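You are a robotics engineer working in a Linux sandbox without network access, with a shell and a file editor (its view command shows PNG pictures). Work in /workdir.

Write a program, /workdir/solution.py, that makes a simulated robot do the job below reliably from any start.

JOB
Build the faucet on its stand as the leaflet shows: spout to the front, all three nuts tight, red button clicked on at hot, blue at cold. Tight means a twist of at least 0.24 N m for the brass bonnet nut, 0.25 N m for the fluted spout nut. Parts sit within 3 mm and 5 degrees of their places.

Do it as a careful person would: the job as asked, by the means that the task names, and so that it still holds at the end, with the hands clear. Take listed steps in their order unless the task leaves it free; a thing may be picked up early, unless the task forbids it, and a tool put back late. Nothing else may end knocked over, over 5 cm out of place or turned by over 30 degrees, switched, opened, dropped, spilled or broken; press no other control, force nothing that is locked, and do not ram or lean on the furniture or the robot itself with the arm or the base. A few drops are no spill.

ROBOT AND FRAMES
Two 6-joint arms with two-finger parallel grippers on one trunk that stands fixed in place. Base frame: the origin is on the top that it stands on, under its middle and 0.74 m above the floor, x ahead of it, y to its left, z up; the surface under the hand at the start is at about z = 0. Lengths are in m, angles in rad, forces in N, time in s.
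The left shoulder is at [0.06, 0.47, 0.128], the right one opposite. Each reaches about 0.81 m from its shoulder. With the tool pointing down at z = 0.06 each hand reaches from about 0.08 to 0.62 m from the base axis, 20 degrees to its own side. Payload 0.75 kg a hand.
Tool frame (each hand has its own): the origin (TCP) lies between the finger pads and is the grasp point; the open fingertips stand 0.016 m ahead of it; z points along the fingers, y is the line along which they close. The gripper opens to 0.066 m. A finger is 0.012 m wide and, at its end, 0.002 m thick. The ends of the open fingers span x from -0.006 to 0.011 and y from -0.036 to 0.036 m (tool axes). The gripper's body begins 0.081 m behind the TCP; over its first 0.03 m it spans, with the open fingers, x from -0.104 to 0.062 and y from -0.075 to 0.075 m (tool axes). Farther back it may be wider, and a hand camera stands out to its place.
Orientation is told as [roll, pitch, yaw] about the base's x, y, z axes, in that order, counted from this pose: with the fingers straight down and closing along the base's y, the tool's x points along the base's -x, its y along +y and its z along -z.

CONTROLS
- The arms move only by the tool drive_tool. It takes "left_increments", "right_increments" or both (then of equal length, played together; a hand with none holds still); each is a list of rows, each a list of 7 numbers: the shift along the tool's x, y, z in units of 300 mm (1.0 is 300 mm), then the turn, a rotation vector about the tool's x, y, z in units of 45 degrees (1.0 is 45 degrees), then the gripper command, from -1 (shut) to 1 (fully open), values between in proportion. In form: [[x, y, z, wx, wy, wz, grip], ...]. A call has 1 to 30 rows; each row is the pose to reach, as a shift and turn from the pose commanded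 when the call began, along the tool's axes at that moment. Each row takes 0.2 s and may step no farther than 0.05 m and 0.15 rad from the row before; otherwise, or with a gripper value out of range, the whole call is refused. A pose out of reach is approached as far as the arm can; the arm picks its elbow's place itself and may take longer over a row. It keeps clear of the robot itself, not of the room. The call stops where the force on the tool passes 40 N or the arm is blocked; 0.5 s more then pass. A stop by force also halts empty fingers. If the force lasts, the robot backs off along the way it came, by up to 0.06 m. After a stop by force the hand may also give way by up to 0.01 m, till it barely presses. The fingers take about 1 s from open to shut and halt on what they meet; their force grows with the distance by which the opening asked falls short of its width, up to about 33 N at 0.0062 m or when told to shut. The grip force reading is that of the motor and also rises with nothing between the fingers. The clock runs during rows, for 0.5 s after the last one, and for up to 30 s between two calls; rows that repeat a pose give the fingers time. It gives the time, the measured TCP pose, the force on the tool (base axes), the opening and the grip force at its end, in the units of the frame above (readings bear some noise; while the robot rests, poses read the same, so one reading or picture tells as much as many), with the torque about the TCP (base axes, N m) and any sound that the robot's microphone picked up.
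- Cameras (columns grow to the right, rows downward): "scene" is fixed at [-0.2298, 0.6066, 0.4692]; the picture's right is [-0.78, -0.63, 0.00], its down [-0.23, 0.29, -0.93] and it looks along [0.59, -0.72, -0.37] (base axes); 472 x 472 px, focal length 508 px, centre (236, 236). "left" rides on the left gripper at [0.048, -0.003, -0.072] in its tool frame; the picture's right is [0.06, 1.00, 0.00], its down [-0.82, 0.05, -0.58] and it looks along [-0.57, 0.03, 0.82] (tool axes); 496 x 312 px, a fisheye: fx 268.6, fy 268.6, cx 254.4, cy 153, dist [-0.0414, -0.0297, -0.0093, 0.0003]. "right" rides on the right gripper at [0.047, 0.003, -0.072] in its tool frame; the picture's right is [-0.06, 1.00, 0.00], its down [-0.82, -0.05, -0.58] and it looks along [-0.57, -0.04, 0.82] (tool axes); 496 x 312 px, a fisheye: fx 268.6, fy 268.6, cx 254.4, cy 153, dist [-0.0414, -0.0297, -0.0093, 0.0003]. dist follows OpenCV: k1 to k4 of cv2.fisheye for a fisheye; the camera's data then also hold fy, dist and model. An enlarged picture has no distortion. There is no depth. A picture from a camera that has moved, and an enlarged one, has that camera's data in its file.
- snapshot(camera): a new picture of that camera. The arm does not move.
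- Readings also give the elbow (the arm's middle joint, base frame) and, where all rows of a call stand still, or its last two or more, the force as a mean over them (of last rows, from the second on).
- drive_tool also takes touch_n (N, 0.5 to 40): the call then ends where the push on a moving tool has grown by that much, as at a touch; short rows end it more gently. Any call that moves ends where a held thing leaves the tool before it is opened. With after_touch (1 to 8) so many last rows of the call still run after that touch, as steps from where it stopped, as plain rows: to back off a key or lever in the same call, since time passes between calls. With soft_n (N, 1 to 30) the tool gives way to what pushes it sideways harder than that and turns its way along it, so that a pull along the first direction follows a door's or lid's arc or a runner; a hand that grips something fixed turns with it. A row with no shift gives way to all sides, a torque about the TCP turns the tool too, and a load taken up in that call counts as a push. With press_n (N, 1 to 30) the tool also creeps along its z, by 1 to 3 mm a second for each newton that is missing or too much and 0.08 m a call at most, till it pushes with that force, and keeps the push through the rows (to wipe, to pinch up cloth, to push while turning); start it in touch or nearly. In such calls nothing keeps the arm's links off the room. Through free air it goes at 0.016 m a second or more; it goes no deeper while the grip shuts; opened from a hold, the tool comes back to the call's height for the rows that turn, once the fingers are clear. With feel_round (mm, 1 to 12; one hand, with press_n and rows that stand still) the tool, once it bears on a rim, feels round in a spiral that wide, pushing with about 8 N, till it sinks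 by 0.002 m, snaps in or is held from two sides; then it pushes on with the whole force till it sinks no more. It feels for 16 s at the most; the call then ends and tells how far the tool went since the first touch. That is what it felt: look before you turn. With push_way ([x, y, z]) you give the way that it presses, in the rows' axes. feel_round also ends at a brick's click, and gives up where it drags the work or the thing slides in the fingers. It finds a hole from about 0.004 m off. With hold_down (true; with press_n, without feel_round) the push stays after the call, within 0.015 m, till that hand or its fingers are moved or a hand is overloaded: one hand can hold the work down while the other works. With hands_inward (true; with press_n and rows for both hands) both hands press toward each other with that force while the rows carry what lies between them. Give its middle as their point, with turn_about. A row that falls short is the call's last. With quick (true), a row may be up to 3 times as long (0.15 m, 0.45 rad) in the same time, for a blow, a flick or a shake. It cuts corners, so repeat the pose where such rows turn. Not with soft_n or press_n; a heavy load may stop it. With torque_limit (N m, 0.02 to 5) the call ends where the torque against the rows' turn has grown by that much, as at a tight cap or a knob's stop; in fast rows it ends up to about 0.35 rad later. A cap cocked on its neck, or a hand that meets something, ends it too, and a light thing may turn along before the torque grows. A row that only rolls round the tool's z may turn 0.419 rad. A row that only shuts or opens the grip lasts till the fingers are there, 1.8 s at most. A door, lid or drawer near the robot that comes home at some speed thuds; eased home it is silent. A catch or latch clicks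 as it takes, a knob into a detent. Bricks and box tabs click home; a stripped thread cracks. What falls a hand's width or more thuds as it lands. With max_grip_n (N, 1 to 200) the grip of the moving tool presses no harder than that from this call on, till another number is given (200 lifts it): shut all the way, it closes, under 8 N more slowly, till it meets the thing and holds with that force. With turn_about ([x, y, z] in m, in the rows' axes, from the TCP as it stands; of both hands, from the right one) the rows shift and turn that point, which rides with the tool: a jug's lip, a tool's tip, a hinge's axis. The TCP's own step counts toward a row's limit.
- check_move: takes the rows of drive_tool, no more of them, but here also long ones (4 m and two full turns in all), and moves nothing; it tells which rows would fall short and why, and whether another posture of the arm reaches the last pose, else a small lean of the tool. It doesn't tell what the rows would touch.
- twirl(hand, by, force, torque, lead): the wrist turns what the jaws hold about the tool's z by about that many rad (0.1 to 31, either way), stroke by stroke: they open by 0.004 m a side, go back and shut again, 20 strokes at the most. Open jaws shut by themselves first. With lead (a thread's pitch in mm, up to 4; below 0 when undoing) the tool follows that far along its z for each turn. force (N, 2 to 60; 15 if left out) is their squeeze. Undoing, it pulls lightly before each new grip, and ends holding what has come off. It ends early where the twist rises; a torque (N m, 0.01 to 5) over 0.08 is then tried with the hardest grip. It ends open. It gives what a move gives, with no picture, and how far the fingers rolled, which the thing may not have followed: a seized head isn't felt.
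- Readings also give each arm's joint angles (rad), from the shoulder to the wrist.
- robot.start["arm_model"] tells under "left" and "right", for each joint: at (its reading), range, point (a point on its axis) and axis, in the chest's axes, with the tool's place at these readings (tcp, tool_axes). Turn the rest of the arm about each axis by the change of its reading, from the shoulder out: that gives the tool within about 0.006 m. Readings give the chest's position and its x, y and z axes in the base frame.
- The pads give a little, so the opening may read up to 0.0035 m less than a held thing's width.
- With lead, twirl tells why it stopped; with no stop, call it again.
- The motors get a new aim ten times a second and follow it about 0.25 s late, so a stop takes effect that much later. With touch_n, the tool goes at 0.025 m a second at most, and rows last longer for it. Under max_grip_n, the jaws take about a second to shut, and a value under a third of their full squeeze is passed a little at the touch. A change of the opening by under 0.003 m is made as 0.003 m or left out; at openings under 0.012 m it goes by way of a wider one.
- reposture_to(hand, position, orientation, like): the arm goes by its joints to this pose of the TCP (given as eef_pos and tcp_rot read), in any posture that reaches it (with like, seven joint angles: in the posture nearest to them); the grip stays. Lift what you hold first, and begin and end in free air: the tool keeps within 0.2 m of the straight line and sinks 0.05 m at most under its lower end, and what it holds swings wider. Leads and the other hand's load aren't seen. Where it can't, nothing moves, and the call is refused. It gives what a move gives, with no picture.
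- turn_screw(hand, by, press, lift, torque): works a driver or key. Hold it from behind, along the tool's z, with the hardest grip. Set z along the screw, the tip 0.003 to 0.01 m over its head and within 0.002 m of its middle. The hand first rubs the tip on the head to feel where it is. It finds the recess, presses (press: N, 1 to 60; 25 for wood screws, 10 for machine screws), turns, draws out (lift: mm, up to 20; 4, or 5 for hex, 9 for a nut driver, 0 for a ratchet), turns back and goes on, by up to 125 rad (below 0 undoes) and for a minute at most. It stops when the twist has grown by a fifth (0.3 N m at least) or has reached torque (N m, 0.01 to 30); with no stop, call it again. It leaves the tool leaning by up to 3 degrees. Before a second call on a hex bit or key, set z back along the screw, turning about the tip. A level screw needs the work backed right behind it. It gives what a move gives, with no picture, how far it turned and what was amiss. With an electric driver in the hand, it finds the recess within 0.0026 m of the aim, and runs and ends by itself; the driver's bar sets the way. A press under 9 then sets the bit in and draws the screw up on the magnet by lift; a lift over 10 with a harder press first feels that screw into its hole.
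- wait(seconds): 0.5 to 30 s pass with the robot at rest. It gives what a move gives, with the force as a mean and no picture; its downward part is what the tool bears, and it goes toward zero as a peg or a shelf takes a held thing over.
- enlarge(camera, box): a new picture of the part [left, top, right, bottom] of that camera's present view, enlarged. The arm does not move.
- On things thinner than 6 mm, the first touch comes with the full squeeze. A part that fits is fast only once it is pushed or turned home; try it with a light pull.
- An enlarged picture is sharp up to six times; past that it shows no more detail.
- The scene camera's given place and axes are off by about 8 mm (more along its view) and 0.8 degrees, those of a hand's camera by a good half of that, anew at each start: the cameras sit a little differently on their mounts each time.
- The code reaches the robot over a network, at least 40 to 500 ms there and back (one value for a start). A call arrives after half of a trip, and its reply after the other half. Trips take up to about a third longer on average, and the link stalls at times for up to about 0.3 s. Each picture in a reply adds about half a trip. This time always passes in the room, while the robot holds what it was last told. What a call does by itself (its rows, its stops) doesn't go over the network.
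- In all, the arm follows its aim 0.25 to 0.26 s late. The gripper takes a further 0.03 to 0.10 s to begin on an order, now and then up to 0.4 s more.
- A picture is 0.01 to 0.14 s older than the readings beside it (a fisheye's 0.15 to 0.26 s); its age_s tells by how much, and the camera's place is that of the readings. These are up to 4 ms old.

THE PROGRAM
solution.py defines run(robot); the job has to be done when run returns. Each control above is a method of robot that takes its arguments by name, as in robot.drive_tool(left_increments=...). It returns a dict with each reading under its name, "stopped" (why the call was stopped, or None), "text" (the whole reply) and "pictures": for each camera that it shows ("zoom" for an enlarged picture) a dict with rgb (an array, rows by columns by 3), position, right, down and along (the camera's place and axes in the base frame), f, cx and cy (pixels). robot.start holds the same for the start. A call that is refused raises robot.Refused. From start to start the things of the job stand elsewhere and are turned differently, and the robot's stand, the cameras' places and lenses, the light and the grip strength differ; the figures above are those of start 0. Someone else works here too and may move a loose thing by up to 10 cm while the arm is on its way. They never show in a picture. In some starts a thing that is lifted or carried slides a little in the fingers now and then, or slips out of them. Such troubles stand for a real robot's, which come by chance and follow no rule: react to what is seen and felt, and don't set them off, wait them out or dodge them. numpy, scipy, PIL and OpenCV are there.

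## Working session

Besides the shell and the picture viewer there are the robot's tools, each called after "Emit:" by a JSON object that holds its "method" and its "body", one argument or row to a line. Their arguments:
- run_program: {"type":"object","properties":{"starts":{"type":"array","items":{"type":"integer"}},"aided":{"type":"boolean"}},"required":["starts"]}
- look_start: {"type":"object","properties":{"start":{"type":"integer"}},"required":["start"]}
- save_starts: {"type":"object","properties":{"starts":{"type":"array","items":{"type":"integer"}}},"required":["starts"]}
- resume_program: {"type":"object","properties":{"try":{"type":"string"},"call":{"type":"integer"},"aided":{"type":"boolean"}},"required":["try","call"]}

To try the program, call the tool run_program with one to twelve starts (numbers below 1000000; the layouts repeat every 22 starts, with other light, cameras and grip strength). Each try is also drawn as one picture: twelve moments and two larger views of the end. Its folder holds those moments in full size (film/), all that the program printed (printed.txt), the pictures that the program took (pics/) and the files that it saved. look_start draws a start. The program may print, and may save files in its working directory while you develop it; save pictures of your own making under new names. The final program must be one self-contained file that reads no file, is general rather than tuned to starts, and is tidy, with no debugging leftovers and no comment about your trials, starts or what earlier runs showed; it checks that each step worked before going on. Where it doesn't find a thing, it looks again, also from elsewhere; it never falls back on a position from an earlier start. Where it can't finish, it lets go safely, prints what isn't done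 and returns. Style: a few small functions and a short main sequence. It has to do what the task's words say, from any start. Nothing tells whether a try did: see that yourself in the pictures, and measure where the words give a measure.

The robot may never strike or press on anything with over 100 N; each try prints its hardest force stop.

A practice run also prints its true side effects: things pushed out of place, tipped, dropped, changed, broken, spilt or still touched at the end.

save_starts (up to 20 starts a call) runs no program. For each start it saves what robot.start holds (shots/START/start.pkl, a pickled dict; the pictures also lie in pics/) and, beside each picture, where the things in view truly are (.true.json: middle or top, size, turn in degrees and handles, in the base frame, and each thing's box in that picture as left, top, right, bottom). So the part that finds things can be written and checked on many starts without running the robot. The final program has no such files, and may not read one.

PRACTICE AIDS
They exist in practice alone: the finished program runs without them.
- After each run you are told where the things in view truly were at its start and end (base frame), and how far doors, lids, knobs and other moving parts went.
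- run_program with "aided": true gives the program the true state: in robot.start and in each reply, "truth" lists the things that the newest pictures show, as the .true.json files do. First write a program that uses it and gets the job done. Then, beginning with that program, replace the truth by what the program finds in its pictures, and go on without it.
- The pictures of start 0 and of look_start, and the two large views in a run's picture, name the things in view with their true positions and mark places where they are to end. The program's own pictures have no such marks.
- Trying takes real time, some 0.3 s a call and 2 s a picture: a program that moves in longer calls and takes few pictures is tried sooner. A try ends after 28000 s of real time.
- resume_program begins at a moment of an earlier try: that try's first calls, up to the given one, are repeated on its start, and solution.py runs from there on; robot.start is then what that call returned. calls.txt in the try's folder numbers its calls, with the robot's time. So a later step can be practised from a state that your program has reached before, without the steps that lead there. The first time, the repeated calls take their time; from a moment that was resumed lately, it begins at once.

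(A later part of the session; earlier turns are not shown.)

```bash
cd /workdir && cat src/e*.py src/f*.py
```

```text
# ---------------------------------------------------------------- the bench

CELL = 2 * MM
XS, YS = np.arange(-0.26, 0.3, CELL), np.arange(-0.52, 0.52, CELL)
X, Y = np.meshgrid(XS, YS, indexing='ij')
ON_BOARD, ON_STAND = ((x0 < X) & (X < x1) & (y0 < Y) & (Y < y1) for x0, x1, y0, y1 in (BOARD, STAND))
FLOOR = np.where(ON_STAND, STAND_TOP, ON_BOARD * BOARD_TOP)
KERBS = cv2.dilate(FLOOR, np.ones((3, 3), np.uint8))
LEAFLET = np.maximum(X - BOARD[1] - 3 * MM, 0) * 1.75 * (abs(Y) < 0.27)
POSTS = np.vstack([shape.cloud + [0, y, STAND_TOP] for shape, y in ((SIDE_POST, HOT), (MIDDLE_POST, MIDDLE), (SIDE_POST, COLD))])
BARE = [((-52, 38, -60), (-26, 65, 25)), ((-9, -12, -50), (10, 12, 30))]


def cells(points):
    return tuple(np.clip(((points[..., k] - ticks[0]) / CELL + 0.5).astype(int), 0, len(ticks) - 1) for k, ticks in enumerate((XS, YS)))


def swollen(image, radius):
    size = 2 * round(radius / CELL) + 1
    return cv2.dilate(image.astype(np.float32), cv2.getStructuringElement(cv2.MORPH_ELLIPSE, (size, size)))


def relief(points):
    """A height map of points."""
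    heights = np.zeros(X.shape)
    np.maximum.at(heights, cells(points), points[:, 2])
    return cv2.morphologyEx(heights, cv2.MORPH_CLOSE, np.ones((3, 3), np.uint8))


def tones(view):
    """The picture's colours against that of the board."""
    rgb, shown = overhead(view, XS, YS, BOARD_TOP)
    wood = rgb[shown & ON_BOARD & (swollen(ON_STAND, 20 * MM) == 0)] + 5
    warmth = wood[:, 0] / wood[:, 2]
    ratio = (cv2.GaussianBlur(view.rgb, None, 0.7) + 5) / (np.median(wood[warmth >= np.percentile(warmth, 25)], 0) if len(wood) else 150)
    return (np.log(ratio) @ [[100, 0, 0], [-100, -100, 100], [0, 100, 0]]).astype(np.float32)


def coloured(tone, colour):
    return np.any([cv2.inRange(tone, low, high) for low, high in colour], 0)


class Survey:
    """Several wide views of the bench, searched together."""

    def __init__(self, views):
        self.views, self.tones = views, [tones(view) for view in views]
        self.near = [np.hypot(X - view.eye[0], Y - view.eye[1]) < 0.34 for view in views]

    def gathered(self, images, heights):
        """For each cell: the sum of the views' images at that height over it, and how many views show it."""
        total = np.zeros((*X.shape, 2))
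        for view, near, image in zip(self.views, self.near, images):
            pixels = view.pixels(np.c_[X[near], Y[near], heights[near]])
            x, y = np.clip(pixels + 0.5, 0, np.array(image.shape[::-1]) - 1).astype(int).T
            total[near] += np.c_[image[y, x], np.ones(len(x))] * view.clear[y, x, None]
        return total[..., 0], total[..., 1]

    def candidates(self, kind, rests, free):
        """The likeliest ways for the kind to rest, each with the cells where the colours allow it."""
        images, shares, options = [coloured(tone, kind.colour) for tone in self.tones], {}, []
        for rest in rests:
            share = 0
            for x, y, z in np.round(placed(rest, kind.spots * MM) / [CELL, CELL, 4 * MM]).astype(int):
                if z not in shares:
                    votes, voters = self.gathered(images, FLOOR + z * 4 * MM)
                    votes = (votes / (voters + 0.3)).astype(np.float32)
                    shares[z] = free * (votes - cv2.blur(votes, (45, 45)) / 3)
                share = share + np.roll(shares[z], (-x, -y), (0, 1)) / len(kind.spots)
            options.append(((share * free).max(), rest, np.flatnonzero(free & (share > 0.3))))
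        return [(rest, chosen) for _, rest, chosen in sorted(options, key=lambda option: -option[0])[:60] if len(chosen)]

    def clarity(self, shape, rest, feet):
        """How clearly the views show the shape's outline, for each of these places of its foot."""
        total, axes = np.zeros((2, len(feet))), rest[:3, :3]
        tiles = np.floor(feet[:, :2] / 0.07) @ [1, 100]
        for tile in np.unique(tiles):
            chosen = np.flatnonzero(tiles == tile)
            middle = feet[chosen].mean(0)
            for view, near in zip(self.views, self.near):
                if near[cells(middle)] and view.shows(view.pixels(feet[chosen] + 10 * MM * UP)).any():
                    points, along = rough_outline(shape, tuple(np.round(5 * unit(view.eye - middle) @ axes)))
                    total[:, chosen] += view.agreement(points @ axes.T, along @ axes.T, feet[chosen], 1.2 * MM)
        return total[0] / (total[1] + 0.5)

    def find(self, kind, rests, count, free):
        """Up to count parts of a kind; the cells that they take up are struck from free."""
        sightings, parts = [], []
        for rest, chosen in self.candidates(kind, rests, free & ~(ON_STAND & (len(rests) > 100))):
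            feet = np.c_[X.flat[chosen], Y.flat[chosen], FLOOR.flat[chosen]] + rest[:3, 3]
            clarity = self.clarity(kind.shape, rest, feet)
            sightings += [(clarity[k], pose(feet[k], rest[:3, :3])) for k in np.flatnonzero(clarity > kind.clarity)]
        for clarity, place in sorted(sightings, key=lambda sighting: -sighting[0]):
            if len(parts) <= count and free[cells(placed(place, kind.spots * MM))].all():  #D
                log('   found', kind.name, '%.2f' % clarity, brief(place), 'SPARE' if len(parts) == count else '')  #D
                if len(parts) == count: break  #D
            if len(parts) < count and free[cells(placed(place, kind.spots * MM))].all():
                parts.append(Part(kind, settled(kind.shape, place)))
                free &= ~footprint(parts[-1], 4 * MM)
        return parts

    def clutter(self):
        """A height map of all that shows on the board, such as holders, and of bulky things beside it."""
        edges, voters = self.gathered([np.hypot(*view.grain(1.0)[..., :2].T).T for view in self.views], FLOOR + 8 * MM)
        low = cv2.medianBlur((edges > 0.3 * (voters + 1)).astype(np.uint8), 3) > 0
        low &= swollen(~ON_BOARD | ON_STAND, 8 * MM) == 0
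        heights = (BOARD_TOP + 16 * MM) * (swollen(swollen(low, 4 * MM) == 0, 8 * MM) == 0)
        bare, solid = [coloured(tone, BARE) for tone in self.tones], ~ON_BOARD & (LEAFLET == 0)
        for height in (40 * MM, 60 * MM, 80 * MM):
            votes, voters = self.gathered(bare, np.full(X.shape, height))
            solid &= (votes == 0) & (voters > 1)
            heights[swollen(swollen(~solid, 14 * MM) == 0, 14 * MM) > 0] = height
        return heights


def settled(shape, place):
    """The pose that a part takes where it lies across the edge of the board."""
    points = placed(place, shape.cloud)
    floor = FLOOR[cells(points)]
    if np.ptp(floor) != BOARD_TOP:
        return place
    levers = np.c_[np.ones(len(points)), points[:, :2] - place[:2, 3]]
    rise, along_x, along_y = linprog(levers.mean(0), -levers, points[:, 2] - floor, bounds=(None, None)).x
    return nudged(place, np.array([0, 0, rise, along_y, -along_x, 0])) if np.hypot(along_x, along_y) > 0.05 else place


def footprint(part, margin):
    """The cells that a part covers, with its holes and a margin."""
    covered = cv2.morphologyEx(relief(part.cloud() + UP), cv2.MORPH_CLOSE, cv2.getStructuringElement(cv2.MORPH_ELLIPSE, (17, 17)))
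    return swollen(covered, margin) > 0


class Room:
    """Tells how far points keep from a height map."""

    def __init__(self, heights):
        self.layers = np.array([-swollen(-heights, 2 * MM), *(swollen(heights, margin * MM) for margin in range(0, 13, 2))])

    def clearance(self, points):
        """In mm, up to 12; -2 where they graze it and -4 where they hit it."""
        return 2 * (self.layers[(slice(None), *cells(points))] < points[:, 2]).all(1).sum() - 4

    def lift(self, points):
        """How far the points must rise to pass over everything near them."""
        return (self.layers[-1][cells(points)] - points[:, 2]).max()


class Bench:
    """The two hands, and what they know of the things on the bench."""

    def __init__(self, robot):
        self.hands = Hand(robot, 'right'), Hand(robot, 'left')
        self.loose, self.fitted, self.clutter = [], [], np.zeros(X.shape)
        self.busy, self.near_post = None, False

    @property
    def snaps(self):
        return sum(hand.snaps for hand in self.hands)

    def heights(self, without=None):
        clouds = [part.cloud() for part in self.loose + self.fitted if part is not without]
        return np.maximum.reduce([FLOOR, LEAFLET, relief(np.vstack([POSTS, *clouds]))])

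    def top(self, place):
        """The height of a post with what is on it."""
        return self.heights()[np.hypot(X - place[0, 3], Y - place[1, 3]) < 15 * MM].max()

    def rooms(self, part):
        """What surely, and what may be in the way of the fingers that handle a part."""
        heights = self.heights(without=part) * (swollen(relief(POSTS), 10 * MM) == 0)
        return Room(heights), Room(np.maximum(heights, self.clutter * ~footprint(part, 6 * MM)))

    def nearest_hand(self, place):
        return min(self.hands, key=lambda hand: np.linalg.norm(place[:3, 3] - hand.shoulder))

    def park(self):
        if self.busy:
            self.travel(self.busy, pose([-0.05, 0.39 * self.busy.outward, 0.26], pointing(-0.5 * self.busy.outward)))
        self.busy = None

    def travel(self, hand, goal):
        """Takes a hand to a pose, over whatever lies between and with the other hand out of the way."""
        if self.busy is not hand:
            self.park()
        self.busy, origin, goal = hand, hand.tool, hand.within_reach(goal)
        end, stretch = hand.angles_for(goal), gap(origin, goal)[:3]
        if end is None:
            raise Trouble('a place is out of reach')
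        room = Room(np.maximum(np.maximum(self.heights(), self.clutter), 85 * MM))
        body = np.vstack([gripper(hand.opening), *([hand.load.cloud()] if hand.load else [])])
        shares = np.linspace(0, 1, 2 + int(max(np.linalg.norm(stretch) / 0.025, abs(end - hand.angles).max() / 0.1)))
        way = [pose(origin[:3, 3] + share * stretch, hand.true_forward(hand.angles + share * (end - hand.angles))[0][:3, :3])
               for share in shares]
        lifts = np.array([max(room.lift(placed(tool, body)), 0) + 12 * MM for tool in way])
        lifts = (lifts - abs(shares[:, None] - shares) * np.linalg.norm(stretch[:2])).max(1)
        way = [*map(raised, way, lifts), *(raised(goal, height * MM) for height in (12, 8, 5, 2.5, 0))]
        if hand.old_bias is not None:
            hand.rise(lifts[0] + 10 * MM, pace=20 * MM)
            hand.restate()
        hand.move(*map(hand.within_reach, way))

    def look_from(self, hand, x, y, z, inward, lean=0):
        """A located view from the hand's own side of the bench, or None."""
        hand.opening = OPEN
        self.travel(hand, pose([x, y * hand.outward, z], pointing(-inward * hand.outward, lean)))
        return hand.locate()


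# ---------------------------------------------------------------- getting to know the bench

def find_stand(bench):
    right, left = bench.hands
    left.move(pose([0.22, 0.33, 0.27], pointing(-0.5)))
    for x, y, yaw in ((0.33, -0.15, 0), (0.25, -0.1, 0), (0.3, -0.2, 0.5), (0.3, -0.05, -0.5)):
        right.move(pose([x, y, 0.28], pointing(yaw)))
        kit = find_kit(right.picture([20, 0, 490, 200]))
        if kit is not None:
            right.kit = left.kit = kit
            return
    raise Trouble('the stand is nowhere to be seen')


def calibrate(bench):
    """Lets each hand learn its errors from the kit, and where its fingertips are."""
    base = np.zeros(4)
    for hand in bench.hands:
        hand.errors[14:18], sightings = base, []
        views = [bench.look_from(hand, 0, *where) for where in ((0.2, 0.22, 0), (0.2, 0.22, 0.7), (0.28, 0.2, 1.5), (0.2, 0.17, 0.3, 0.35))]
        for where in ((0.28, 0.14, 0.5), (0.25, 0.16, -0.5), (0.25, 0.14, 1, 0.3), (0.22, 0.14, 0), (0.3, 0.17, 0.2)):
            if sum(share > 0.75 for share, _ in sightings) < 2:
                views.append(bench.look_from(hand, 0, *where))
                sightings.append(hand.find_fingertips())
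        share, hand.seat = max(sightings, key=lambda sighting: sighting[0])
        if share < 0.5 or sum(view is not None for view in views) < 3:
            raise Trouble(f'the {hand.side} hand cannot find its bearings')
        base = hand.errors[14:18]


VIEWPOINTS = ((0, 0.17, 0, 0), (0.03, 0.17, 1.2, 0.2), (0.02, 0.27, 1.57, 0), (0.02, 0.38, 1.57, 0), (0.08, 0.28, 0, 0.1),
              (-0.02, 0.27, -0.3, 0), (-0.12, 0.24, 0, 0))


def survey(bench, wanted):
    """Finds the parts that are still to be fitted; it looks again from elsewhere while the wanted kind is missing."""
    views = []
    for back, out in ((0, 0), (-0.07, -0.06), (0.03, 0.06)):
        for hand in sorted(bench.hands, key=lambda hand: hand is not bench.busy):
            views += [bench.look_from(hand, x + back, y + out, 0.19, inward, lean) for x, y, inward, lean in VIEWPOINTS]
        for view in filter(None, views[-14:]): keep(view, 'wide')  #D
        seen, bench.loose = Survey([view for view in views if view]), []
        free = (LEAFLET == 0) & (swollen(relief(POSTS), 2 * MM) == 0)
        for kind in KINDS:
            missing = kind.count - sum(part.kind is kind for part in bench.fitted)
            for rests in (kind.rests, kind.falls):
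                parts = seen.find(kind, rests, missing, free) if missing and rests else []
                bench.loose += parts
                missing -= len(parts)
        bench.clutter = seen.clutter()
        if any(part.kind is wanted for part in bench.loose):
            return
    raise Trouble(f'no {wanted.name} is to be seen')


# ---------------------------------------------------------------- planning

GRAZING = 100
STEEP = (45, -45, 52, -52, 60, -60, 67, -67, 80, -80, 90, -90)


@dataclass
class Carry:
    """A way to take a part to a goal; hold is the tool's pose in the part's frame."""
    hand: Hand
    part: Part
    grip: Grip
    hold: np.ndarray
    goal: np.ndarray


def effort(hand, tool, above, opening, rooms, easy_roll=1.3):
    """How awkward it is for a hand to come down by so much to a pose; infinite where it cannot."""
    arm = hand.arm(raised(tool, above))
    stretch = np.linalg.norm(arm)
    if stretch > 0.592 or np.hypot(*arm[:2]) < 0.17:
        return np.inf
    points = np.vstack([placed(tool, gripper(opening)), placed(raised(tool, above / 2), gripper(OPEN))])
    sure, likely = (room.clearance(points) for room in rooms)
    roll, lean = wrapped(bearing(-tool[:, 0]) - bearing(arm)), np.pi - tilt(tool)
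    costs = np.array([(12 - sure) / 4, (12 - likely) / 8, max(stretch - 0.56, 0) / 0.015, roll / easy_roll])
    return costs @ costs + lean / 0.12 + GRAZING * (sure < 0) if sure > -4 and lean < 1.2 else np.inf


def holds(part, grip):
    """Each way for the fingers to take the part where it lies, with how far the floor keeps them up."""
    for pitch in STEEP if tilt(part.place) > 1 else grip.pitches:
        for spin in grip.spins:
            tool = part.place @ grip.tool(spin, pitch)
            tips = placed(tool, gripper(grip.approach * MM)[:30])
            lift = max((KERBS[cells(tips)] + 0.8 * MM - tips[:, 2]).max(), 0)
            if abs(tool[2, 1]) < 0.25 and lift < 7 * MM:
                yield invert(part.place) @ raised(tool, lift), lift


def plan(bench, part, grip, goals, above, least=np.inf):
    """The least awkward way to bring a part down by so much to one of the goals (each with a cost), or None.

    A light grip closes across the arm's direction, where the hand is steadiest.
    """
    rooms, easy_roll = bench.rooms(part), 0.3 if grip.shut else 1.3
    takes = [(effort(hand, part.place @ hold, 55 * MM, grip.approach * MM, rooms, easy_roll) + lift / (2 * MM), hand, hold)
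             for hold, lift in holds(part, grip) for hand in bench.hands]
    best = None
    for take, hand, hold in sorted(takes, key=lambda option: option[0]):
        for extra, goal in goals:
            if take + extra >= least:
                break
            total = take + extra + effort(hand, raised(goal @ hold, 4 * MM), above, grip.release * MM, rooms)
            if total < least and all(hand.angles_for(place @ hold) is not None for place in (part.place, goal, raised(goal, above))):
                least, best = total, Carry(hand, part, grip, hold, goal)
    if best: log('  plan', part.kind.name, best.hand.side, '%.1f' % least, brieft(part.place @ best.hold), '->', brieft(best.goal @ best.hold))  #D
    return best


def come_over(bench, part, grip):
    """Brings the handiest hand over a part on its post; gives that hand and its pose in the part's frame."""
    rooms = bench.rooms(part)
    options = [(effort(hand, part.place @ hold, 25 * MM, grip.approach * MM, rooms)
                + (np.linalg.norm(gap(hand.tool, part.place @ hold)[3:]) if hand is bench.busy else 4), hand, hold)
               for hold, _ in holds(part, grip) for hand in bench.hands]
    _, hand, hold = min(options, key=lambda option: option[0])
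    tool, hand.opening = part.place @ hold, OPEN * 0.6
    bench.travel(hand, raised(tool, max(bench.top(part.place) + 26 * MM - tool[2, 3], 25 * MM)))
    hand.locate()
    hand.jaws(grip.approach * MM)
    hand.settle(hand.within_reach(raised(tool, hand.above(tool) - 5 * MM)), 0.8 * MM)
    return hand, hold


def free_places(bench, part, seat):
    """Where a part can be laid down, each place with what it costs to take it to its seat from there."""
    taken = (np.maximum(bench.heights(), bench.clutter) > FLOOR) | ON_STAND
    barred = (swollen(taken, 22 * MM) > 0) | (swollen(FLOOR, 12 * MM) + swollen(-FLOOR, 12 * MM) > 0)
    kind, hand, rooms, places = part.kind, bench.nearest_hand(seat), bench.rooms(part), []
    ways, tools = rests(range(0, 360, 30), kind.droop, kind.droop / 3), [kind.grip.tool(spin, 0) for spin in kind.grip.spins[::3] + kind.grip.spins[-1:]]
    if tilt(part.place) > 1:
        ways, tools = (kind.rests + kind.falls)[1::4], [kind.grip.tool(0, 52), kind.grip.tool(180, -52)]
    for spot in lattice(0.3, 0.015, BACK, LEFT):
        if -0.18 < spot[0] < 0.15 and not barred[cells(spot)]:
            cost = None
            for rest in ways:
                goal = raised(pose(spot), FLOOR[cells(spot)]) @ rest
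                if not barred[cells(placed(goal, kind.shape.cloud[::15]))].any():
                    if cost is None or not kind.shape.round or tilt(rest) > 1:
                        cost = min(effort(hand, raised(goal @ tool, 4 * MM), 55 * MM, kind.grip.approach * MM, rooms) for tool in tools)
                    places.append((cost + np.linalg.norm(gap(goal, seat)[:2]) / 0.04, goal))
    return sorted(places, key=lambda place: place[0])
```

```bash
cd /workdir && cat src/g*.py
```

```text
# ---------------------------------------------------------------- taking and laying down

SLIDES = np.vstack([lattice(MM, 0.5 * MM, BACK, LEFT) - depth * MM * UP for depth in range(3, 13)])
TILTS = np.array([vector for vector in lattice(0.85, 0.12, BACK, LEFT) if np.linalg.norm(vector) < 0.85])


def sight(hand, part, shifts, swing):
    """A part's pose and how clearly it shows, from a close look; it may be shifted, and its far end swung round.

    If that suits clearly better, a held part has slid down in the fingers, and a ring is cocked.
    """
    shape, held = part.kind.shape, part is hand.load
    place = hand.tool @ part.place if held else part.place
    view = hand.close_up(placed(place, shape.cloud))
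    turns = np.zeros((1, 3)) if shape.round and tilt(place) < 1 else lattice(swing / shape.size, MM / shape.size, UP)
    found, clarity = match(view, shape, place, shifts, turns)
    others = [match(view, shape, place, SLIDES, turns)] if held else []
    if part.kind is seal_ring:
        others.append(match(view, shape, upright(*place[:3, 3], bearing(place[:, 0])), lattice(10 * MM, MM, BACK, LEFT), TILTS))
    for other, then in others:
        if then > 1.1 * clarity: log('   other? %.2f -> %.2f' % (clarity, then), mm(gap(place, other)))  #D
        step = gap(found, other)
        if then > 1.25 * max(clarity, 0.7 * part.kind.clarity) and (step[2] < -3 * MM or np.hypot(*step[3:5]) > 0.1):
            found, clarity = other, then
    tag = ('held ' if hand.load else 'pre ' if shifts[:, 0].any() else 'set ') + part.kind.name  #D
    log('  ', tag, keep_fit(view, tag, shape, found, guess=place), brief(found), 'moved', mm(gap(place, found))[[0, 1, 2, 5]], 'c %.2f' % clarity, truth(hand.robot, tag, found), 'slide', (hand.errors[18:20] / MM).round(1))  #D
    return found, clarity / part.kind.clarity


def see_load(hand):
    """Looks how the part sits in the fingers; tells whether it shows there much as it was gripped."""
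    place, clarity = sight(hand, hand.load, lattice(3 * MM, 0.5 * MM, BACK, LEFT), 6 * MM)
    step, hand.load.place = gap(hand.tool @ hand.load.place, place), invert(hand.tool) @ place
    return clarity > 0.7 and step[2] > -4 * MM and np.hypot(*step[3:5]) < 0.2


def in_fingers(hand, look=False):
    """Whether the load is still held: a firm grip tells by its width, a light one only by sight."""
    if hand.grip.shut:
        return see_load(hand)
    if look and hand.holding():
        see_load(hand)
    return hand.holding()


def check_grip(hand, look=False):
    if not in_fingers(hand, look):
        raise Trouble(f'the {hand.load.kind.name} is not in the fingers')


def take_hold(hand, part, grip, hold):
    """Brings the open fingers down round a part and grips it; beside a thin part they first feel for the floor."""
    tool = part.place @ hold
    hand.settle(tool, (0.5 if grip.shut else 1.5) * MM)
    if part.cloud()[:, 2].max() < FLOOR[cells(part.place[:3, 3])] + 5 * MM:
        hand.inch(tool, 4)
        hand.follow([hand.angles], 0)
    log('   reach', mm(gap(tool, hand.tool)), hand.force)  #D
    if hand.above(tool) > 2.5 * MM:
        raise Trouble(f'something keeps the fingers from the {part.kind.name}')
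    hand.jaws(grip.shut * MM)
    log('   shut', mm(gap(tool, hand.tool))[:3], 'w %.1f' % (hand.width / MM), 'f', hand.reply[hand.side + '_grasp_force'])  #D
    hand.grip, hand.load = grip, Part(part.kind, invert(hand.tool) @ part.place)
    hand.load.place[1, 3] = invert(hold)[1, 3]
    if not grip.shut:
        check_grip(hand)


def pick_up(bench, carry):
    """Looks at a part closely, grips and raises it. Tells whether it has it, or else has to plan for it anew."""
    hand, part, grip = carry.hand, carry.part, carry.grip
    hand.opening, hand.load, planned = OPEN, None, part.place @ carry.hold
    above = min(part.cloud()[:, 2].max() - planned[2, 3] + 30 * MM, 55 * MM)
    bench.travel(hand, raised(planned, above))
    hand.locate()
    part.place, clarity = sight(hand, part, lattice(6 * MM, 0.5 * MM, BACK, LEFT), 6 * MM)
    tool = part.place @ carry.hold
    if clarity < 0.6:
        raise Trouble(f'the {part.kind.name} is not where it was')
    if np.hypot(*gap(planned, tool)[3:5]) > 0.2:
        return False
    hand.jaws(grip.approach * MM)
    hand.settle(raised(tool, above - 8 * MM), 1.2 * MM)
    take_hold(hand, part, grip, carry.hold)
    if grip.shut:
        hand.inch(raised(tool, hand.above(tool) + 4 * MM), 24, way=-1, clear=-np.inf)
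        if not see_load(hand):
            let_go(hand)
            part.place = part.place @ upright(0, 0, 0, 10 * DEGREE)
            return False
    hand.rise(15 * MM, pace=MM)
    hand.rise(25 * MM)
    check_grip(hand)
    bench.loose.remove(part)
    return True


def let_go(hand):
    """Opens the fingers and draws them up clear of the part; returns that."""
    part, hand.load = Part(hand.load.kind, hand.tool @ hand.load.place), None
    hand.follow([hand.angles], 0)
    hand.jaws(hand.grip.release * MM)
    hand.rise(max(part.cloud()[:, 2].max() + 22 * MM - hand.tool[2, 3], 20 * MM))
    return part


def lay_down(bench, hand, goal):
    tool = goal @ invert(hand.load.place)
    bench.travel(hand, raised(tool, 12 * MM))
    check_grip(hand)
    hand.inch(tool, 4, clear=2 * MM)
    part = let_go(hand)
    log('   laid', brief(part.place))  #D
    part.place = pose([*part.place[:2, 3], goal[2, 3]], goal[:3, :3])
    bench.loose.append(part)
    return part


def open_hand(hand):
    if hand.load:
        let_go(hand)
    else:
        hand.jaws(min(hand.width + 8 * MM, OPEN))
        hand.rise(30 * MM)


def free_hand(bench):
    """After a mishap: lays down what the hand still holds and returns it, else opens the hand and draws it up."""
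    hand = bench.busy
    if hand is None:
        return None
    if hand.load and hand.holding():
        part, hold = Part(hand.load.kind, hand.tool @ hand.load.place), invert(hand.load.place)
        rooms, places = bench.rooms(part), free_places(bench, part, part.place)[:400]
        _, goal = min(places, key=lambda place: place[0] + effort(hand, raised(place[1] @ hold, 4 * MM), 30 * MM, hand.grip.release * MM, rooms))
        hand.rise(np.clip(bench.top(part.place) + 5 * MM - part.place[2, 3], 5 * MM, 90 * MM))
        return lay_down(bench, hand, goal)
    open_hand(hand)
    return None


# ---------------------------------------------------------------- fitting by touch

TIGHT = 0.45  # N m at the wrist's motor: what the nuts need, the joint's friction and a margin


SEARCH = np.c_[np.r_[np.zeros((2, 3)), circle(1.4 * MM, 0)[[0, 3, 1, 4, 2, 5]]], np.zeros((8, 3))]


def find_way_on(hand, aim, rim):
    """Sets the held part on the mouth of its post, at the height rim above aim, hopping about until it goes in; gives the aim that fits."""
    for hop, shift in enumerate(SEARCH):
        target = nudged(aim, shift)
        if hop:
            hand.rise(4 * MM, pace=2 * MM)
            hand.settle(raised(target, rim + 5 * MM), 0.6 * MM)
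        depth = min(2 * MM, rim)
        hand.inch(raised(target, rim - depth), 4, clear=depth + MM)
        if hand.above(aim) < rim - 1.8 * MM:
            return target
    raise Trouble(f'the {hand.load.kind.name} does not find its way on')


def wiggle(hand, aim, radius):
    """Presses lightly and feels round in a circle, with a slight twist."""
    centre = raised(aim, hand.above(aim) - MM)
    steps = [size * radius * np.array([np.cos(angle), np.sin(angle), 0, 0, 0, 10 * np.sin(2 * angle)])
             for angle, size in zip(np.arange(12) * np.pi / 4, [0.5, *[1] * 9, 0.5, 0])]
    if not hand.follow(hand.path([nudged(centre, step) for step in steps], 1), 5, hand.downward()):
        hand.check_stop()
    log('   wiggle %.1f' % (radius / MM), mm(gap(aim, hand.tool))[:3])  #D


def lower(hand, aim, push, slack):
    """Brings the held part down its post until the hand is at aim or within slack of it, feeling for the way where it is held up."""
    hand.inch(aim, 4)
    level, tries = hand.above(aim), 0
    while hand.above(aim) > (1.5 * MM if tries < 2 else slack):
        if tries == 4:
            raise Trouble(f'the {hand.load.kind.name} does not go on')
        tries += 1
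        wiggle(hand, aim, (0.2 + tries) * MM)
        hand.inch(aim, push)
        if hand.above(aim) < level - 4 * MM:
            level, tries = hand.above(aim), 1


def press_on(bench, part, push, below, spin):
    """Presses on a part's face until it gives no more; tells how far it stands above its place, down to so far below."""
    hand, hold = come_over(bench, part, replace(part.kind.face, spins=(spin, spin + 180)))
    aim = part.place @ hold
    hand.inch(raised(aim, -below), push)
    if hand.above(aim) > 2 * MM and push > 4:
        wiggle(hand, aim, 1.2 * MM)
        hand.inch(raised(aim, -below), push)
    proud = hand.above(aim)
    hand.follow([hand.angles], 0)
    hand.opening = part.kind.face.release * MM
    hand.rise(15 * MM)
    log('   proud %.1f' % (proud / MM))  #D
    return proud


def screw_stroke(hand, rows):
    """Turns the held nut clockwise by two thirds of a turn, pressing lightly; tells whether it got tight on the way."""
    clockwise = -np.sign(hand.true_forward(hand.angles)[1][5, 5]) * np.eye(6)[5]
    order = hand.angles + hand.lead(hand.angles, hand.downward(), 2) * (clockwise == 0)
    for stretch in np.linspace(0, 240 * DEGREE, rows + 1)[1:].reshape(-1, 30):
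        if not hand.send([order + clockwise * angle for angle in stretch], torque_limit=0.12):
            break
    else:
        log('   stroke', brieft(hand.tool), 'w %.1f Mz %.2f' % (hand.width / MM, hand.twist), hand.force)  #D
        return False
    order[5] = hand.angles[5]
    for _ in range(12):
        order = order + clockwise * 3 * DEGREE
        if not hand.send([order] * 2):
            raise Trouble('a nut jams')
        log('    creep', brieft(hand.tool), 'lag %.2f Mz %.2f w %.1f' % ((order - hand.angles) @ clockwise * STIFFNESS[5], hand.twist, hand.width / MM))  #D
        if hand.twist > TIGHT:
            return True
    return False


def tighten(bench, part, seat):
    """Screws a nut down to the height seat, stroke by stroke."""
    hand, grip = bench.nearest_hand(part.place), part.kind.grip
    first = bearing(hand.arm(part.place)) + 135 * DEGREE
    position, flat = [*part.place[:2, 3], seat + grip.tool(0, 0)[2, 3] + 3 * MM], bearing(part.place[:, 0])
    hand.opening = grip.release * MM
    for stroke in range(12):
        tool = pose(position, pointing(first + wrapped(flat - first, 60 * DEGREE)))
        if stroke == 0:
            bench.travel(hand, raised(tool, 45 * MM))
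            hand.locate()
            hand.settle(raised(tool, 35 * MM), 1.5 * MM)
        else:
            hand.follow([np.r_[hand.angles[:5], hand.angles_for(tool)[5]]], 0, quick=True)
        hand.move(tool, pace=5 * MM)
        hand.jaws(0)
        if not -3 < hand.width / MM - grip.width < 7:
            raise Trouble(f'the fingers missed the {part.kind.name}')
        tight, flat = screw_stroke(hand, 30 if stroke < 4 else 60), bearing(-hand.tool[:, 0])
        hand.follow([hand.angles], 0)
        hand.jaws(grip.release * MM)
        part.place = upright(*position[:2], seat if tight else part.place[2, 3], flat)
        if tight:
            return hand.rise(20 * MM)
    raise Trouble(f'the {part.kind.name} does not get tight')


def skew(bench, part, yaws):
    """Looks how a part is turned on its post; tells how far that is from the nearest of the yaws."""
    hand, middle, size = bench.nearest_hand(part.place), part.cloud().mean(0), part.kind.shape.size
    for side in (0, 0.6, -0.6):
        hand.opening = OPEN
        over = upright(*middle[:2], 0.19 + size / 5, bearing(hand.arm(part.place)) + side)
        bench.travel(hand, over @ pose([-0.03, 0, 0], pointing(0)))
        hand.locate()
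        place, clarity = sight(hand, part, lattice(MM, 0.5 * MM, UP), min(0.8 * size, 50 * MM))
        if clarity > 0.8:
            part.place = upright(*part.place[:3, 3], bearing(place[:, 0]))
            return min((wrapped(bearing(place[:, 0]) - yaw * DEGREE) for yaw in yaws), key=abs)
    raise Trouble(f'the {part.kind.name} does not show on its post')


def swing(bench, part, angle):
    """Turns a part on its post."""
    hand, hold = come_over(bench, part, part.kind.lever)
    take_hold(hand, part, part.kind.lever, hold)
    aim = goal = part.place @ upright(0, 0, 0, angle) @ invert(hand.load.place)
    for _ in range(4):
        hand.move(aim, pace=2 * MM, press=0)
        aim = nudged(aim, 0.8 * gap(hand.tool, goal) * [1, 1, 0, 0, 0, 1])
        log('    swing', mm(gap(goal, hand.tool)), hand.force)  #D
    part.place = upright(*part.place[:3, 3], bearing(let_go(hand).place[:, 0]))
```

```bash
cd /workdir && cat src/h*.py dev.py
```

```text
# ---------------------------------------------------------------- the leaflet's steps

@dataclass(frozen=True)
class Step:
    """A part goes on the post at y. Heights are those of its foot (mm): it meets the post at rim, is carried down to stop
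    or within slack of it, and pushed (N) to its seat, where it may click. A nut is then screwed down by its thread.
    A part that a nut will drag round is set ahead of its yaw."""
    kind: Kind
    y: float
    rim: float
    stop: float
    slack: float
    seat: float
    push: float = 4
    thread: float = 0
    clicks: bool = False
    yaws: tuple = tuple(range(0, 360, 15))
    ahead: float = 0

    def place(self, height, yaw=0):
        return upright(0, self.y, height * MM, yaw * DEGREE)


STEPS = (Step(deck_plate, MIDDLE, 118, 42.5, 8, 42.5, yaws=(0, 180)),
         *(Step(cartridge, y, 76, 58, 6, 52, push=32) for y in (COLD, HOT)),
         *(Step(gasket, y, 123.3, 86, 15, 78.6, push=32) for y in (HOT, COLD)),
         *(Step(bonnet_nut, y, 104, 70, 8, 70, thread=7) for y in (COLD, HOT)),
         Step(diverter, MIDDLE, 118.5, 97, 8, 92),
         Step(seal_ring, MIDDLE, 119, 117.5, 4, 56),
         Step(spout, MIDDLE, 118.5, 60, 8, 60, yaws=(180,), ahead=6.5),
         Step(seal_ring, MIDDLE, 119, 117.5, 4, 102),
         Step(spout_nut, MIDDLE, 119, 112.3, 4, 112.3, thread=6.3),
         *(Step(dome, y, 89.5, 56, 8, 56) for y in (COLD, HOT)),
         *(Step(handle, y, 121.5, 94, 8, 94, push=12, yaws=(0, 90, 180, 270)) for y in (HOT, COLD)),
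         Step(red_button, HOT, 122, 115.3, 3.5, 114, push=32, clicks=True),
         Step(blue_button, COLD, 122, 115.3, 3.5, 114, push=32, clicks=True))


def headroom(bench, step):
    """How far above its stop a part has to come in over the post."""
    return bench.top(step.place(0)) + (9 - step.stop) * MM


def fetch(bench, step):
    """Takes up a part for the step, by way of a free place where it lies askew or where one grip or one hand will not do."""
    if not any(part.kind is step.kind for part in bench.loose):
        survey(bench, step.kind)
    kind, seat, relaid = step.kind, step.place(step.seat), False
    part = min((part for part in bench.loose if part.kind is kind), key=lambda part: np.linalg.norm(gap(part.place, seat)[:2]))
    goals = [(0, step.place(step.stop, yaw + step.ahead)) for yaw in step.yaws]
    for attempt in range(8):
        askew, grip = not kind.droop and 0.05 < tilt(part.place) < 1, kind.grip
        if kind is seal_ring and (attempt > 2 or askew or part.place[2, 3] < BOARD_TOP + 4 * MM):
            grip = FREE_RING
        carry = None if askew else plan(bench, part, grip, goals, headroom(bench, step), np.inf if relaid else GRAZING)
        if carry and pick_up(bench, carry):
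            return carry
        if not carry:
            relay = None if relaid and not askew else plan(bench, part, kind.carry or grip, free_places(bench, part, seat), 30 * MM)
            if not relay:
                raise Trouble(f'the {kind.name} cannot be reached')
            if pick_up(bench, relay):
                part, relaid = lay_down(bench, relay.hand, relay.goal), True
    raise Trouble(f'the {kind.name} does not come along')


def put_on(bench, carry, step):
    """Sets the held part on its post; returns it as it was let go."""
    hand, above, bench.near_post = carry.hand, headroom(bench, step), True
    bench.travel(hand, raised(carry.goal, above) @ invert(hand.load.place))
    hand.locate()
    check_grip(hand, look=True)
    aim = carry.goal @ invert(hand.load.place)
    aim = nudged(aim, OFFSET)  #D
    hand.settle(raised(aim, above - 3 * MM), 0.6 * MM)
    lower(hand, find_way_on(hand, aim, (step.rim - step.stop) * MM), step.push, step.slack * MM)
    return let_go(hand)


def hangs_cocked(bench, step):
    """Whether a ring that was just let go has caught on the top of its post; it then counts as loose again."""
    ring = Part(seal_ring, step.place(112))
    ring.place, clarity = sight(bench.busy, ring, lattice(2 * MM, 0.5 * MM, BACK, LEFT), 0)
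    if clarity > 0.8 and tilt(ring.place) > 20 * DEGREE:
        bench.loose.append(ring)
    return ring in bench.loose


def sits(bench, part, step, snaps):
    """Presses a part home; tells whether it is on its post at all. One that clicks is pressed until more than so many snaps were heard."""
    for spin in (0, 90, 45, 135):
        clicked = step.clicks and bench.snaps > snaps
        proud = press_on(bench, part, 4 if clicked else step.push, step.thread * MM, spin) / MM
        if proud < -1.9 - step.thread:
            return False
        if proud < 2 and (not step.clicks or bench.snaps > snaps or spin == 135):
            return True
    raise Trouble(f'the {part.kind.name} does not go home')


def mount(bench, part, step):
    """Fetches a part and brings it to its seat."""
    snaps = bench.snaps
    for _ in range(4):
        left = put_on(bench, fetch(bench, step), step).place
        if not (step.kind is seal_ring and hangs_cocked(bench, step)):
            break
    part.place = step.place(step.seat, bearing(left[:, 0]) / DEGREE)
    if (step.stop > step.seat or abs(left[2, 3] - part.place[2, 3]) > 1.5 * MM) and not sits(bench, part, step, snaps):
        raise Trouble(f'the {part.kind.name} is not on its post')


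def do_step(bench, step):
    """Fits one part; after a mishap it frees the hand, finds out where the part has got to, and goes on from there."""
    part, snaps, bench.near_post = Part(step.kind, step.place(step.seat, step.yaws[0])), bench.snaps, False
    for attempt in range(7):
        try:
            if attempt and free_hand(bench):
                bench.near_post = False
            if not (bench.near_post and sits(bench, part, step, snaps)):
                bench.loose, bench.near_post = [] if attempt else bench.loose, False
                mount(bench, part, step)
            if step.thread:
                tighten(bench, part, (step.seat - step.thread) * MM)
            bench.fitted.append(part)
            return
        except Trouble as trouble:
            print(f'{trouble}; trying again')
            log('  TROUBLE', trouble)  #D
    raise Trouble(f'the {step.kind.name} could not be fitted')


def set_straight(bench, kind):
    """Turns the fitted parts of a kind until they show in line with the stand; tells whether any had to be turned."""
    turned = False
    for part, step in zip(bench.fitted, STEPS):
        for attempt in range(6 if part.kind is kind else 0):
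            try:
                angle = skew(bench, part, step.yaws)
                if abs(angle) < min(3 * DEGREE, 5 * MM / kind.shape.size):
                    break
                turned = True
                swing(bench, part, -angle)
            except Trouble as trouble:
                print(f'{trouble}; trying again')
                log('  TROUBLE', trouble)  #D
                open_hand(bench.busy)
            if attempt == 5:
                raise Trouble(f'the {kind.name} cannot be set straight')
    return turned


def assemble(bench):
    find_stand(bench)
    calibrate(bench)
    for step in STEPS:
        checkpoint(bench, step)  #D
        do_step(bench, step)
        set_straight(bench, {spout_nut: spout, handle: handle, blue_button: handle}.get(step.kind))


def run(robot):
    robot = Spy(robot)  #D
    bench = Bench(robot)
    try:
        assemble(bench)
        print('The faucet is built.')
    except (Trouble, robot.Refused) as trouble:
        print(f'Stopped: {trouble}. Not fitted:', ', '.join(step.kind.name for step in STEPS[len(bench.fitted):]) or 'nothing')
        with suppress(Trouble, robot.Refused):
            free_hand(bench)
    with suppress(Trouble, robot.Refused):
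        bench.park()


# ---- development aids
import pickle, time, os, resource
np.set_printoptions(precision=2, suppress=True, linewidth=200)
_LOG = open('dev.log', 'w') if __name__ != 'lib' else None
def log(*a):
    print(*a, file=_LOG, flush=True)
_N = [0]
def keep(view, tag, **kw):
    _N[0] += 1
    name = 'k%03d_%s' % (_N[0], tag.replace(' ', ''))
    cv2.imwrite(name + '.png', view.rgb[..., ::-1].astype(np.uint8))
    pickle.dump(dict(f=view.f, centre=view.centre, camera=view.camera, clear=np.packbits(view.clear), **kw), open(name + '.pkl', 'wb'))
    return name
def mm(step):
    return np.r_[step[:3] * 1000, np.degrees(step[3:])].round(1)
def brief(p):
    return '(%.1f %.1f %.1f y%.0f t%.1f)' % (*p[:3, 3] * 1000, np.degrees(bearing(p[:, 0] if p[2, 2] > 0.5 else p[:, 2])), np.degrees(tilt(p)))
def brieft(p):
    return '(%.1f %.1f %.1f h%.0f l%.0f)' % (*p[:3, 3] * 1000, np.degrees(bearing(-p[:, 0])), 180 - np.degrees(tilt(p)))

class Spy:
    """Counts calls, logs texts."""
    def __init__(self, robot, n=0):
        self._r, self.n, self.start, self.Refused, self.truth, self.x0 = robot, n, robot.start, robot.Refused, robot.start.get('truth'), None
    def __getattr__(self, name):
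        f = getattr(self._r, name)
        def call(**kw):
            r = f(**kw); self.n += 1
            if r.get('truth'): self.truth = r['truth']
            extra = [l for l in r['text'].split('\n') if not l.startswith(('time', 'left_', 'right_', 'chest', 'truth', 'stops so far', 'left joints allow', 'right joints allow')) and name != 'enlarge']
            if extra: log('   #%d %s:' % (self.n, name), ' | '.join(extra)[:400])
            return r
        return call
def draw(view, shape, place):
    cam = invert(place) @ view.camera
    px = view.pixels(shape.outline(cam[:3, 3])[0], cam)
    im = np.ascontiguousarray(view.rgb.astype(np.uint8)[..., ::-1])
    for p in px[view.shows(px)]: cv2.circle(im, tuple(int(t) for t in np.round(p * 8)), 8, (0, 255, 0), -1, cv2.LINE_AA, 3)
    return im
def keep_fit(view, tag, shape, place, **kw):
    name = keep(view, tag, place=place, **kw); cv2.imwrite('o' + name[1:] + '.jpg', draw(view, shape, place)[::-1, ::-1]); return name[:4]

_NAMES = {'deck plate': 'plate', 'seal ring': 'seal ring', 'red button': 'red', 'blue button': 'blue', 'spout': 'swing', 'spout nut': 'spout nut', 'bonnet nut': 'bonnet'}
def truth(robot, tag, place):
    """The true pose of the nearest such thing, relative to place."""
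    if not getattr(robot, 'truth', None): return ''
    name = tag.split(' ', 1)[1]
    things = robot.truth['things'] if isinstance(robot.truth, dict) else robot.truth
    for t in things:
        if 'plate' in t['name'] and robot.x0 is None: robot.x0 = 0.289 if t['centre'][0] < 0.46 else 0.389
    if robot.x0 is None: return ''
    c = [t for t in things if _NAMES.get(name, name) in t['name']]
    if not c: return 'TRUE none'
    k = next(k for k in KINDS if k.name == name)
    mid = placed(place, (k.shape.cloud.min(0) + k.shape.cloud.max(0)) / 2)
    t = min(c, key=lambda t: np.linalg.norm(np.array(t['centre']) - [robot.x0, -0.08, 0] - mid))
    return 'TRUE d%s z%.0f y%.0f t%.0f' % (((np.array(t['centre']) - [robot.x0, -0.08, 0] - mid) * 1000).round(1), t['foot_top_z'][0] * 1000, t['yaw'] + 90, t['tilt'])

def checkpoint(bench, step):
    i = next(i for i, s in enumerate(STEPS) if s is step); robot = bench.hands[0].robot
    log('== STEP %d %s y=%.0f call %d t=%.0f %s cpu %.0f rss %.0f' % (i, step.kind.name, step.y * 1000, robot.n, max(h.reply['time'] for h in bench.hands), time.strftime('%H:%M:%S'), time.process_time(), resource.getrusage(0).ru_maxrss / 1024))
    parts = lambda ps: [(p.kind.name, p.place) for p in ps]
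    hands = [{k: ({a: b for a, b in v.items() if a != 'pictures'} if k == 'reply' else v) for k, v in h.__dict__.items() if k not in ('robot', 'chain', 'grip')} for h in bench.hands]
    pickle.dump(dict(hands=hands, chains=[h.chain.__dict__ for h in bench.hands], loose=parts(bench.loose), fitted=parts(bench.fitted), clutter=bench.clutter.astype(np.float16), busy=bench.busy and bench.busy.side, n=robot.n, x0=robot.x0), open('cp%02d.pkl' % i, 'wb'))

def restore(robot, path):
    d = pickle.load(open(path, 'rb')); robot = Spy(robot, d['n']); robot.x0 = d['x0']
    bench = Bench.__new__(Bench); hands = []
    for hd, cd in zip(d['hands'], d['chains']):
        h = Hand.__new__(Hand); h.__dict__.update(hd); h.grip = None; h.robot = robot; h.chain = Chain.__new__(Chain); h.chain.__dict__.update(cd); hands.append(h)
    kinds = {k.name: k for k in KINDS}
    bench.hands, bench.clutter = tuple(hands), d['clutter'].astype(float)
    bench.loose, bench.fitted = ([Part(kinds[n], p) for n, p in d[key]] for key in ('loose', 'fitted'))
    bench.busy = next((h for h in hands if h.side == d['busy']), None)
    return bench

_TRACE = open('trace.log', 'w') if __name__ != 'lib' else None
_RAW = open('raw.pkl', 'wb') if __name__ != 'lib' else None
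def trace_call(h, batch):
    t = h.tool
    print('#%d %s rows %d' % (h.robot.n, h.side[0], len(batch)), brieft(t), 'F', h.force.round(0), 'w %.1f/%.1f' % (h.width / MM, h.opening / MM), 'lag', ((batch[-1] - h.angles) * 1000).round(0), 'bias', (h.bias * 1000).round(0), 'dq', ((h.angles - getattr(h, '_q', h.angles)) * 1000).round(0), file=_TRACE, flush=True)
    pickle.dump(dict(n=h.robot.n, side=h.side, before=getattr(h, '_q', h.angles), order0=h.order, batch=np.array(batch), angles=h.angles, force=h.force, bias=h.bias, load=h.load and h.load.kind.name, stopped=h.reply['stopped']), _RAW); _RAW.flush()
    h._q = h.angles

def resume(path, first, last):
    def run(robot):
        bench = restore(robot, '/workdir/runs/%s/cp%02d.pkl' % (path, first))
        for step in STEPS[first:last + 1]:
            checkpoint(bench, step); do_step(bench, step)
            set_straight(bench, {spout_nut: spout, handle: handle, blue_button: handle}.get(step.kind))
        bench.park()
    return run

# surveys of parallel tries take turns, to keep within this machine's memory
import fcntl, ctypes
_init, _clutter = Survey.__init__, Survey.clutter
def _locked_init(self, views):
    self._lock = open('/tmp/survey%d.lock' % (os.getpid() % 2), 'w'); fcntl.flock(self._lock, fcntl.LOCK_EX); _init(self, views)
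def _locked_clutter(self):
    out = _clutter(self)
    for v in self.views: v.grains.clear()
    self.tones = None; ctypes.CDLL('libc.so.6').malloc_trim(0); self._lock.close()
    return out
Survey.__init__, Survey.clutter = _locked_init, _locked_clutter

OFFSET, PEEK = np.zeros(6), False
def true_of(robot, name, near):
    things = robot.truth['things'] if isinstance(robot.truth, dict) else robot.truth
    c = [t for t in things if name in t['name']]
    if not c: return None
    t = min(c, key=lambda t: np.linalg.norm(np.array(t['centre']) - [robot.x0, -0.08, 0] - near))
    return ((np.array(t['centre']) - [robot.x0, -0.08, 0] - near * [1, 1, 0]) * 1000).round(1), 'yaw', t['yaw'], 'tilt', t['tilt']
def peek(hand, part):
    if not PEEK or not hand.robot.truth or part.kind is not seal_ring: return
    at = part.place[:3, 3] * [1, 1, 0] + 0.115 * UP
    log('   peek', keep(hand.close_up(at + RING.cloud, 8 * MM), 'peek')[:4], true_of(hand.robot, 'ring', at), brieft(hand.tool))
```

```bash
cd /workdir && cat t10.py ed.py st lg mo; nproc; free -g
```

```text
import sys, glob, pickle, lib
from lib import *
def load(f):
    d = pickle.load(open(f[:-4] + '.pkl', 'rb')); rgb = cv2.imread(f)[..., ::-1]
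    v = View(dict(rgb=rgb, f=d['f'], cx=d['centre'][0] + .5, cy=d['centre'][1] + .5), d['camera'])
    v.clear = np.unpackbits(d['clear'])[:v.clear.size].reshape(v.clear.shape); return v
def stand_outline(eye):
    p, a, t = kit_outline(eye); k = p[:, 2] > 0.03
    return p[k], a[k], t[k]
def board_outline(eye):
    p, a, t = kit_outline(eye); k = p[:, 2] < 0.03
    return p[k], a[k], t[k]
if __name__ == '__main__':
  for r in sys.argv[1:]:
    fs = sorted(glob.glob('runs/' + r + '/k*_wide.png'))
    for i in sorted({0, 14, 28, len(fs) - 14}):
        if i >= len(fs): continue
        H, b = np.zeros((3, 3)), np.zeros(3)
        out = []
        for f in fs[i:i + 14]:
            v = load(f); D = spread([2 * MM] * 3, [0.005] * 3)
            s1, I1, sh1 = fit(v, board_outline, lambda m: nudged(v.camera, m), D)
            s2, I2, sh2 = fit(v, stand_outline, lambda m: nudged(v.camera, m), D)
            if min(sh1, sh2) < 0.4: continue
            c1 = nudged(v.camera, s1)
            s, I, sh = fit(v, stand_outline, lambda m: invert(upright(m[0], m[1], 0, m[2])) @ c1, spread(3 * MM, 3 * MM, 0.02))
            H += I; b += I @ s; out.append(s[:2] * 1000)
        print(r, os.path.basename(fs[i]), 'stand on board', (np.linalg.solve(H, b) * [1000, 1000, 57.3]).round(2), len(out))
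import re
def sub(path, old, new):
    path = 'src/' + next(f for f in __import__('os').listdir('src') if f[0] == path) if len(path) == 1 else path
    s = open(path).read()
    assert s.count(old) == 1, (path, old, s.count(old))
    open(path, 'w').write(s.replace(old, new))
def fun(path, name, new):
    """Replaces a whole function or method."""
    path = 'src/' + next(f for f in __import__('os').listdir('src') if f[0] == path)
    s = open(path).read()
    m = list(re.finditer(r'^( *)def %s\(' % name, s, re.M)); assert len(m) == 1, (name, len(m)); m = m[0]
    e = re.compile(r'\n+(?= {0,%d}\S)' % len(m[1])).search(s, m.end())
    open(path, 'w').write(s[:m.start()] + new.strip('\n') + (s[e.start():] if e else '\n'))
#!/bin/bash
# st RUN STEP [lines] [width]: the log of one step
d=$(ls -d /workdir/runs/${1}* | tail -1)
awk -v s="$2" '/^== STEP/{on=($3==s)} /^== END/{on=0} on' $d/dev.log | sed 's/  */ /g; s/\[ /[/g; s/ (the readings are from after the stop)//; s/; the commanded pose is now the measured one//' | grep -vE '^ (found|tips|locate)' | head -${3:-40} | cut -c1-${4:-200}
#!/bin/bash
d=$(ls -d /workdir/runs/${1:-*}* | tail -1); echo $d; sed 's/  */ /g; s/\[ /[/g' $d/dev.log | cut -c1-${2:-220}
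#!/usr/bin/env python3
# mo cols size  RUNPREFIX:kNNN ...  -> v/a.png (raw picture beside overlay when suffix +)
import sys,glob,os
from PIL import Image, ImageDraw
cols,size=int(sys.argv[1]),int(sys.argv[2]); ims=[]
for a in sys.argv[3:]:
    r,k=a.split(':'); d=sorted(glob.glob('/workdir/runs/'+r+'*'))[-1]
    for kk in k.split(','):
        f=glob.glob(d+'/k'+kk.rstrip('+r')+'_*.png')[0]; o=d+'/o'+os.path.basename(f)[1:-4]+'.jpg'
        l=[Image.open(f).rotate(180)] if kk[-1] in '+r' or not os.path.exists(o) else []
        if os.path.exists(o) and kk[-1]!='r': l.append(Image.open(o))
        for m in l:
            s=size/max(m.size); m=m.convert('RGB').resize((int(m.width*s),int(m.height*s)),Image.LANCZOS); ImageDraw.Draw(m).text((3,3),r[-2:]+' '+os.path.basename(f)[:-4],fill=(255,255,0)); ims.append(m)
w=max(m.width for m in ims); h=max(m.height for m in ims); cols=min(cols,len(ims))
W=Image.new('RGB',(w*cols,h*((len(ims)+cols-1)//cols)))
for i,m in enumerate(ims): W.paste(m,(w*(i%cols),h*(i//cols)))
W.save('/workdir/v/a.png')
2
               total        used        free      shared  buff/cache   available
Mem:               3           0           3           0           0           3
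Swap:              0           0           0
```

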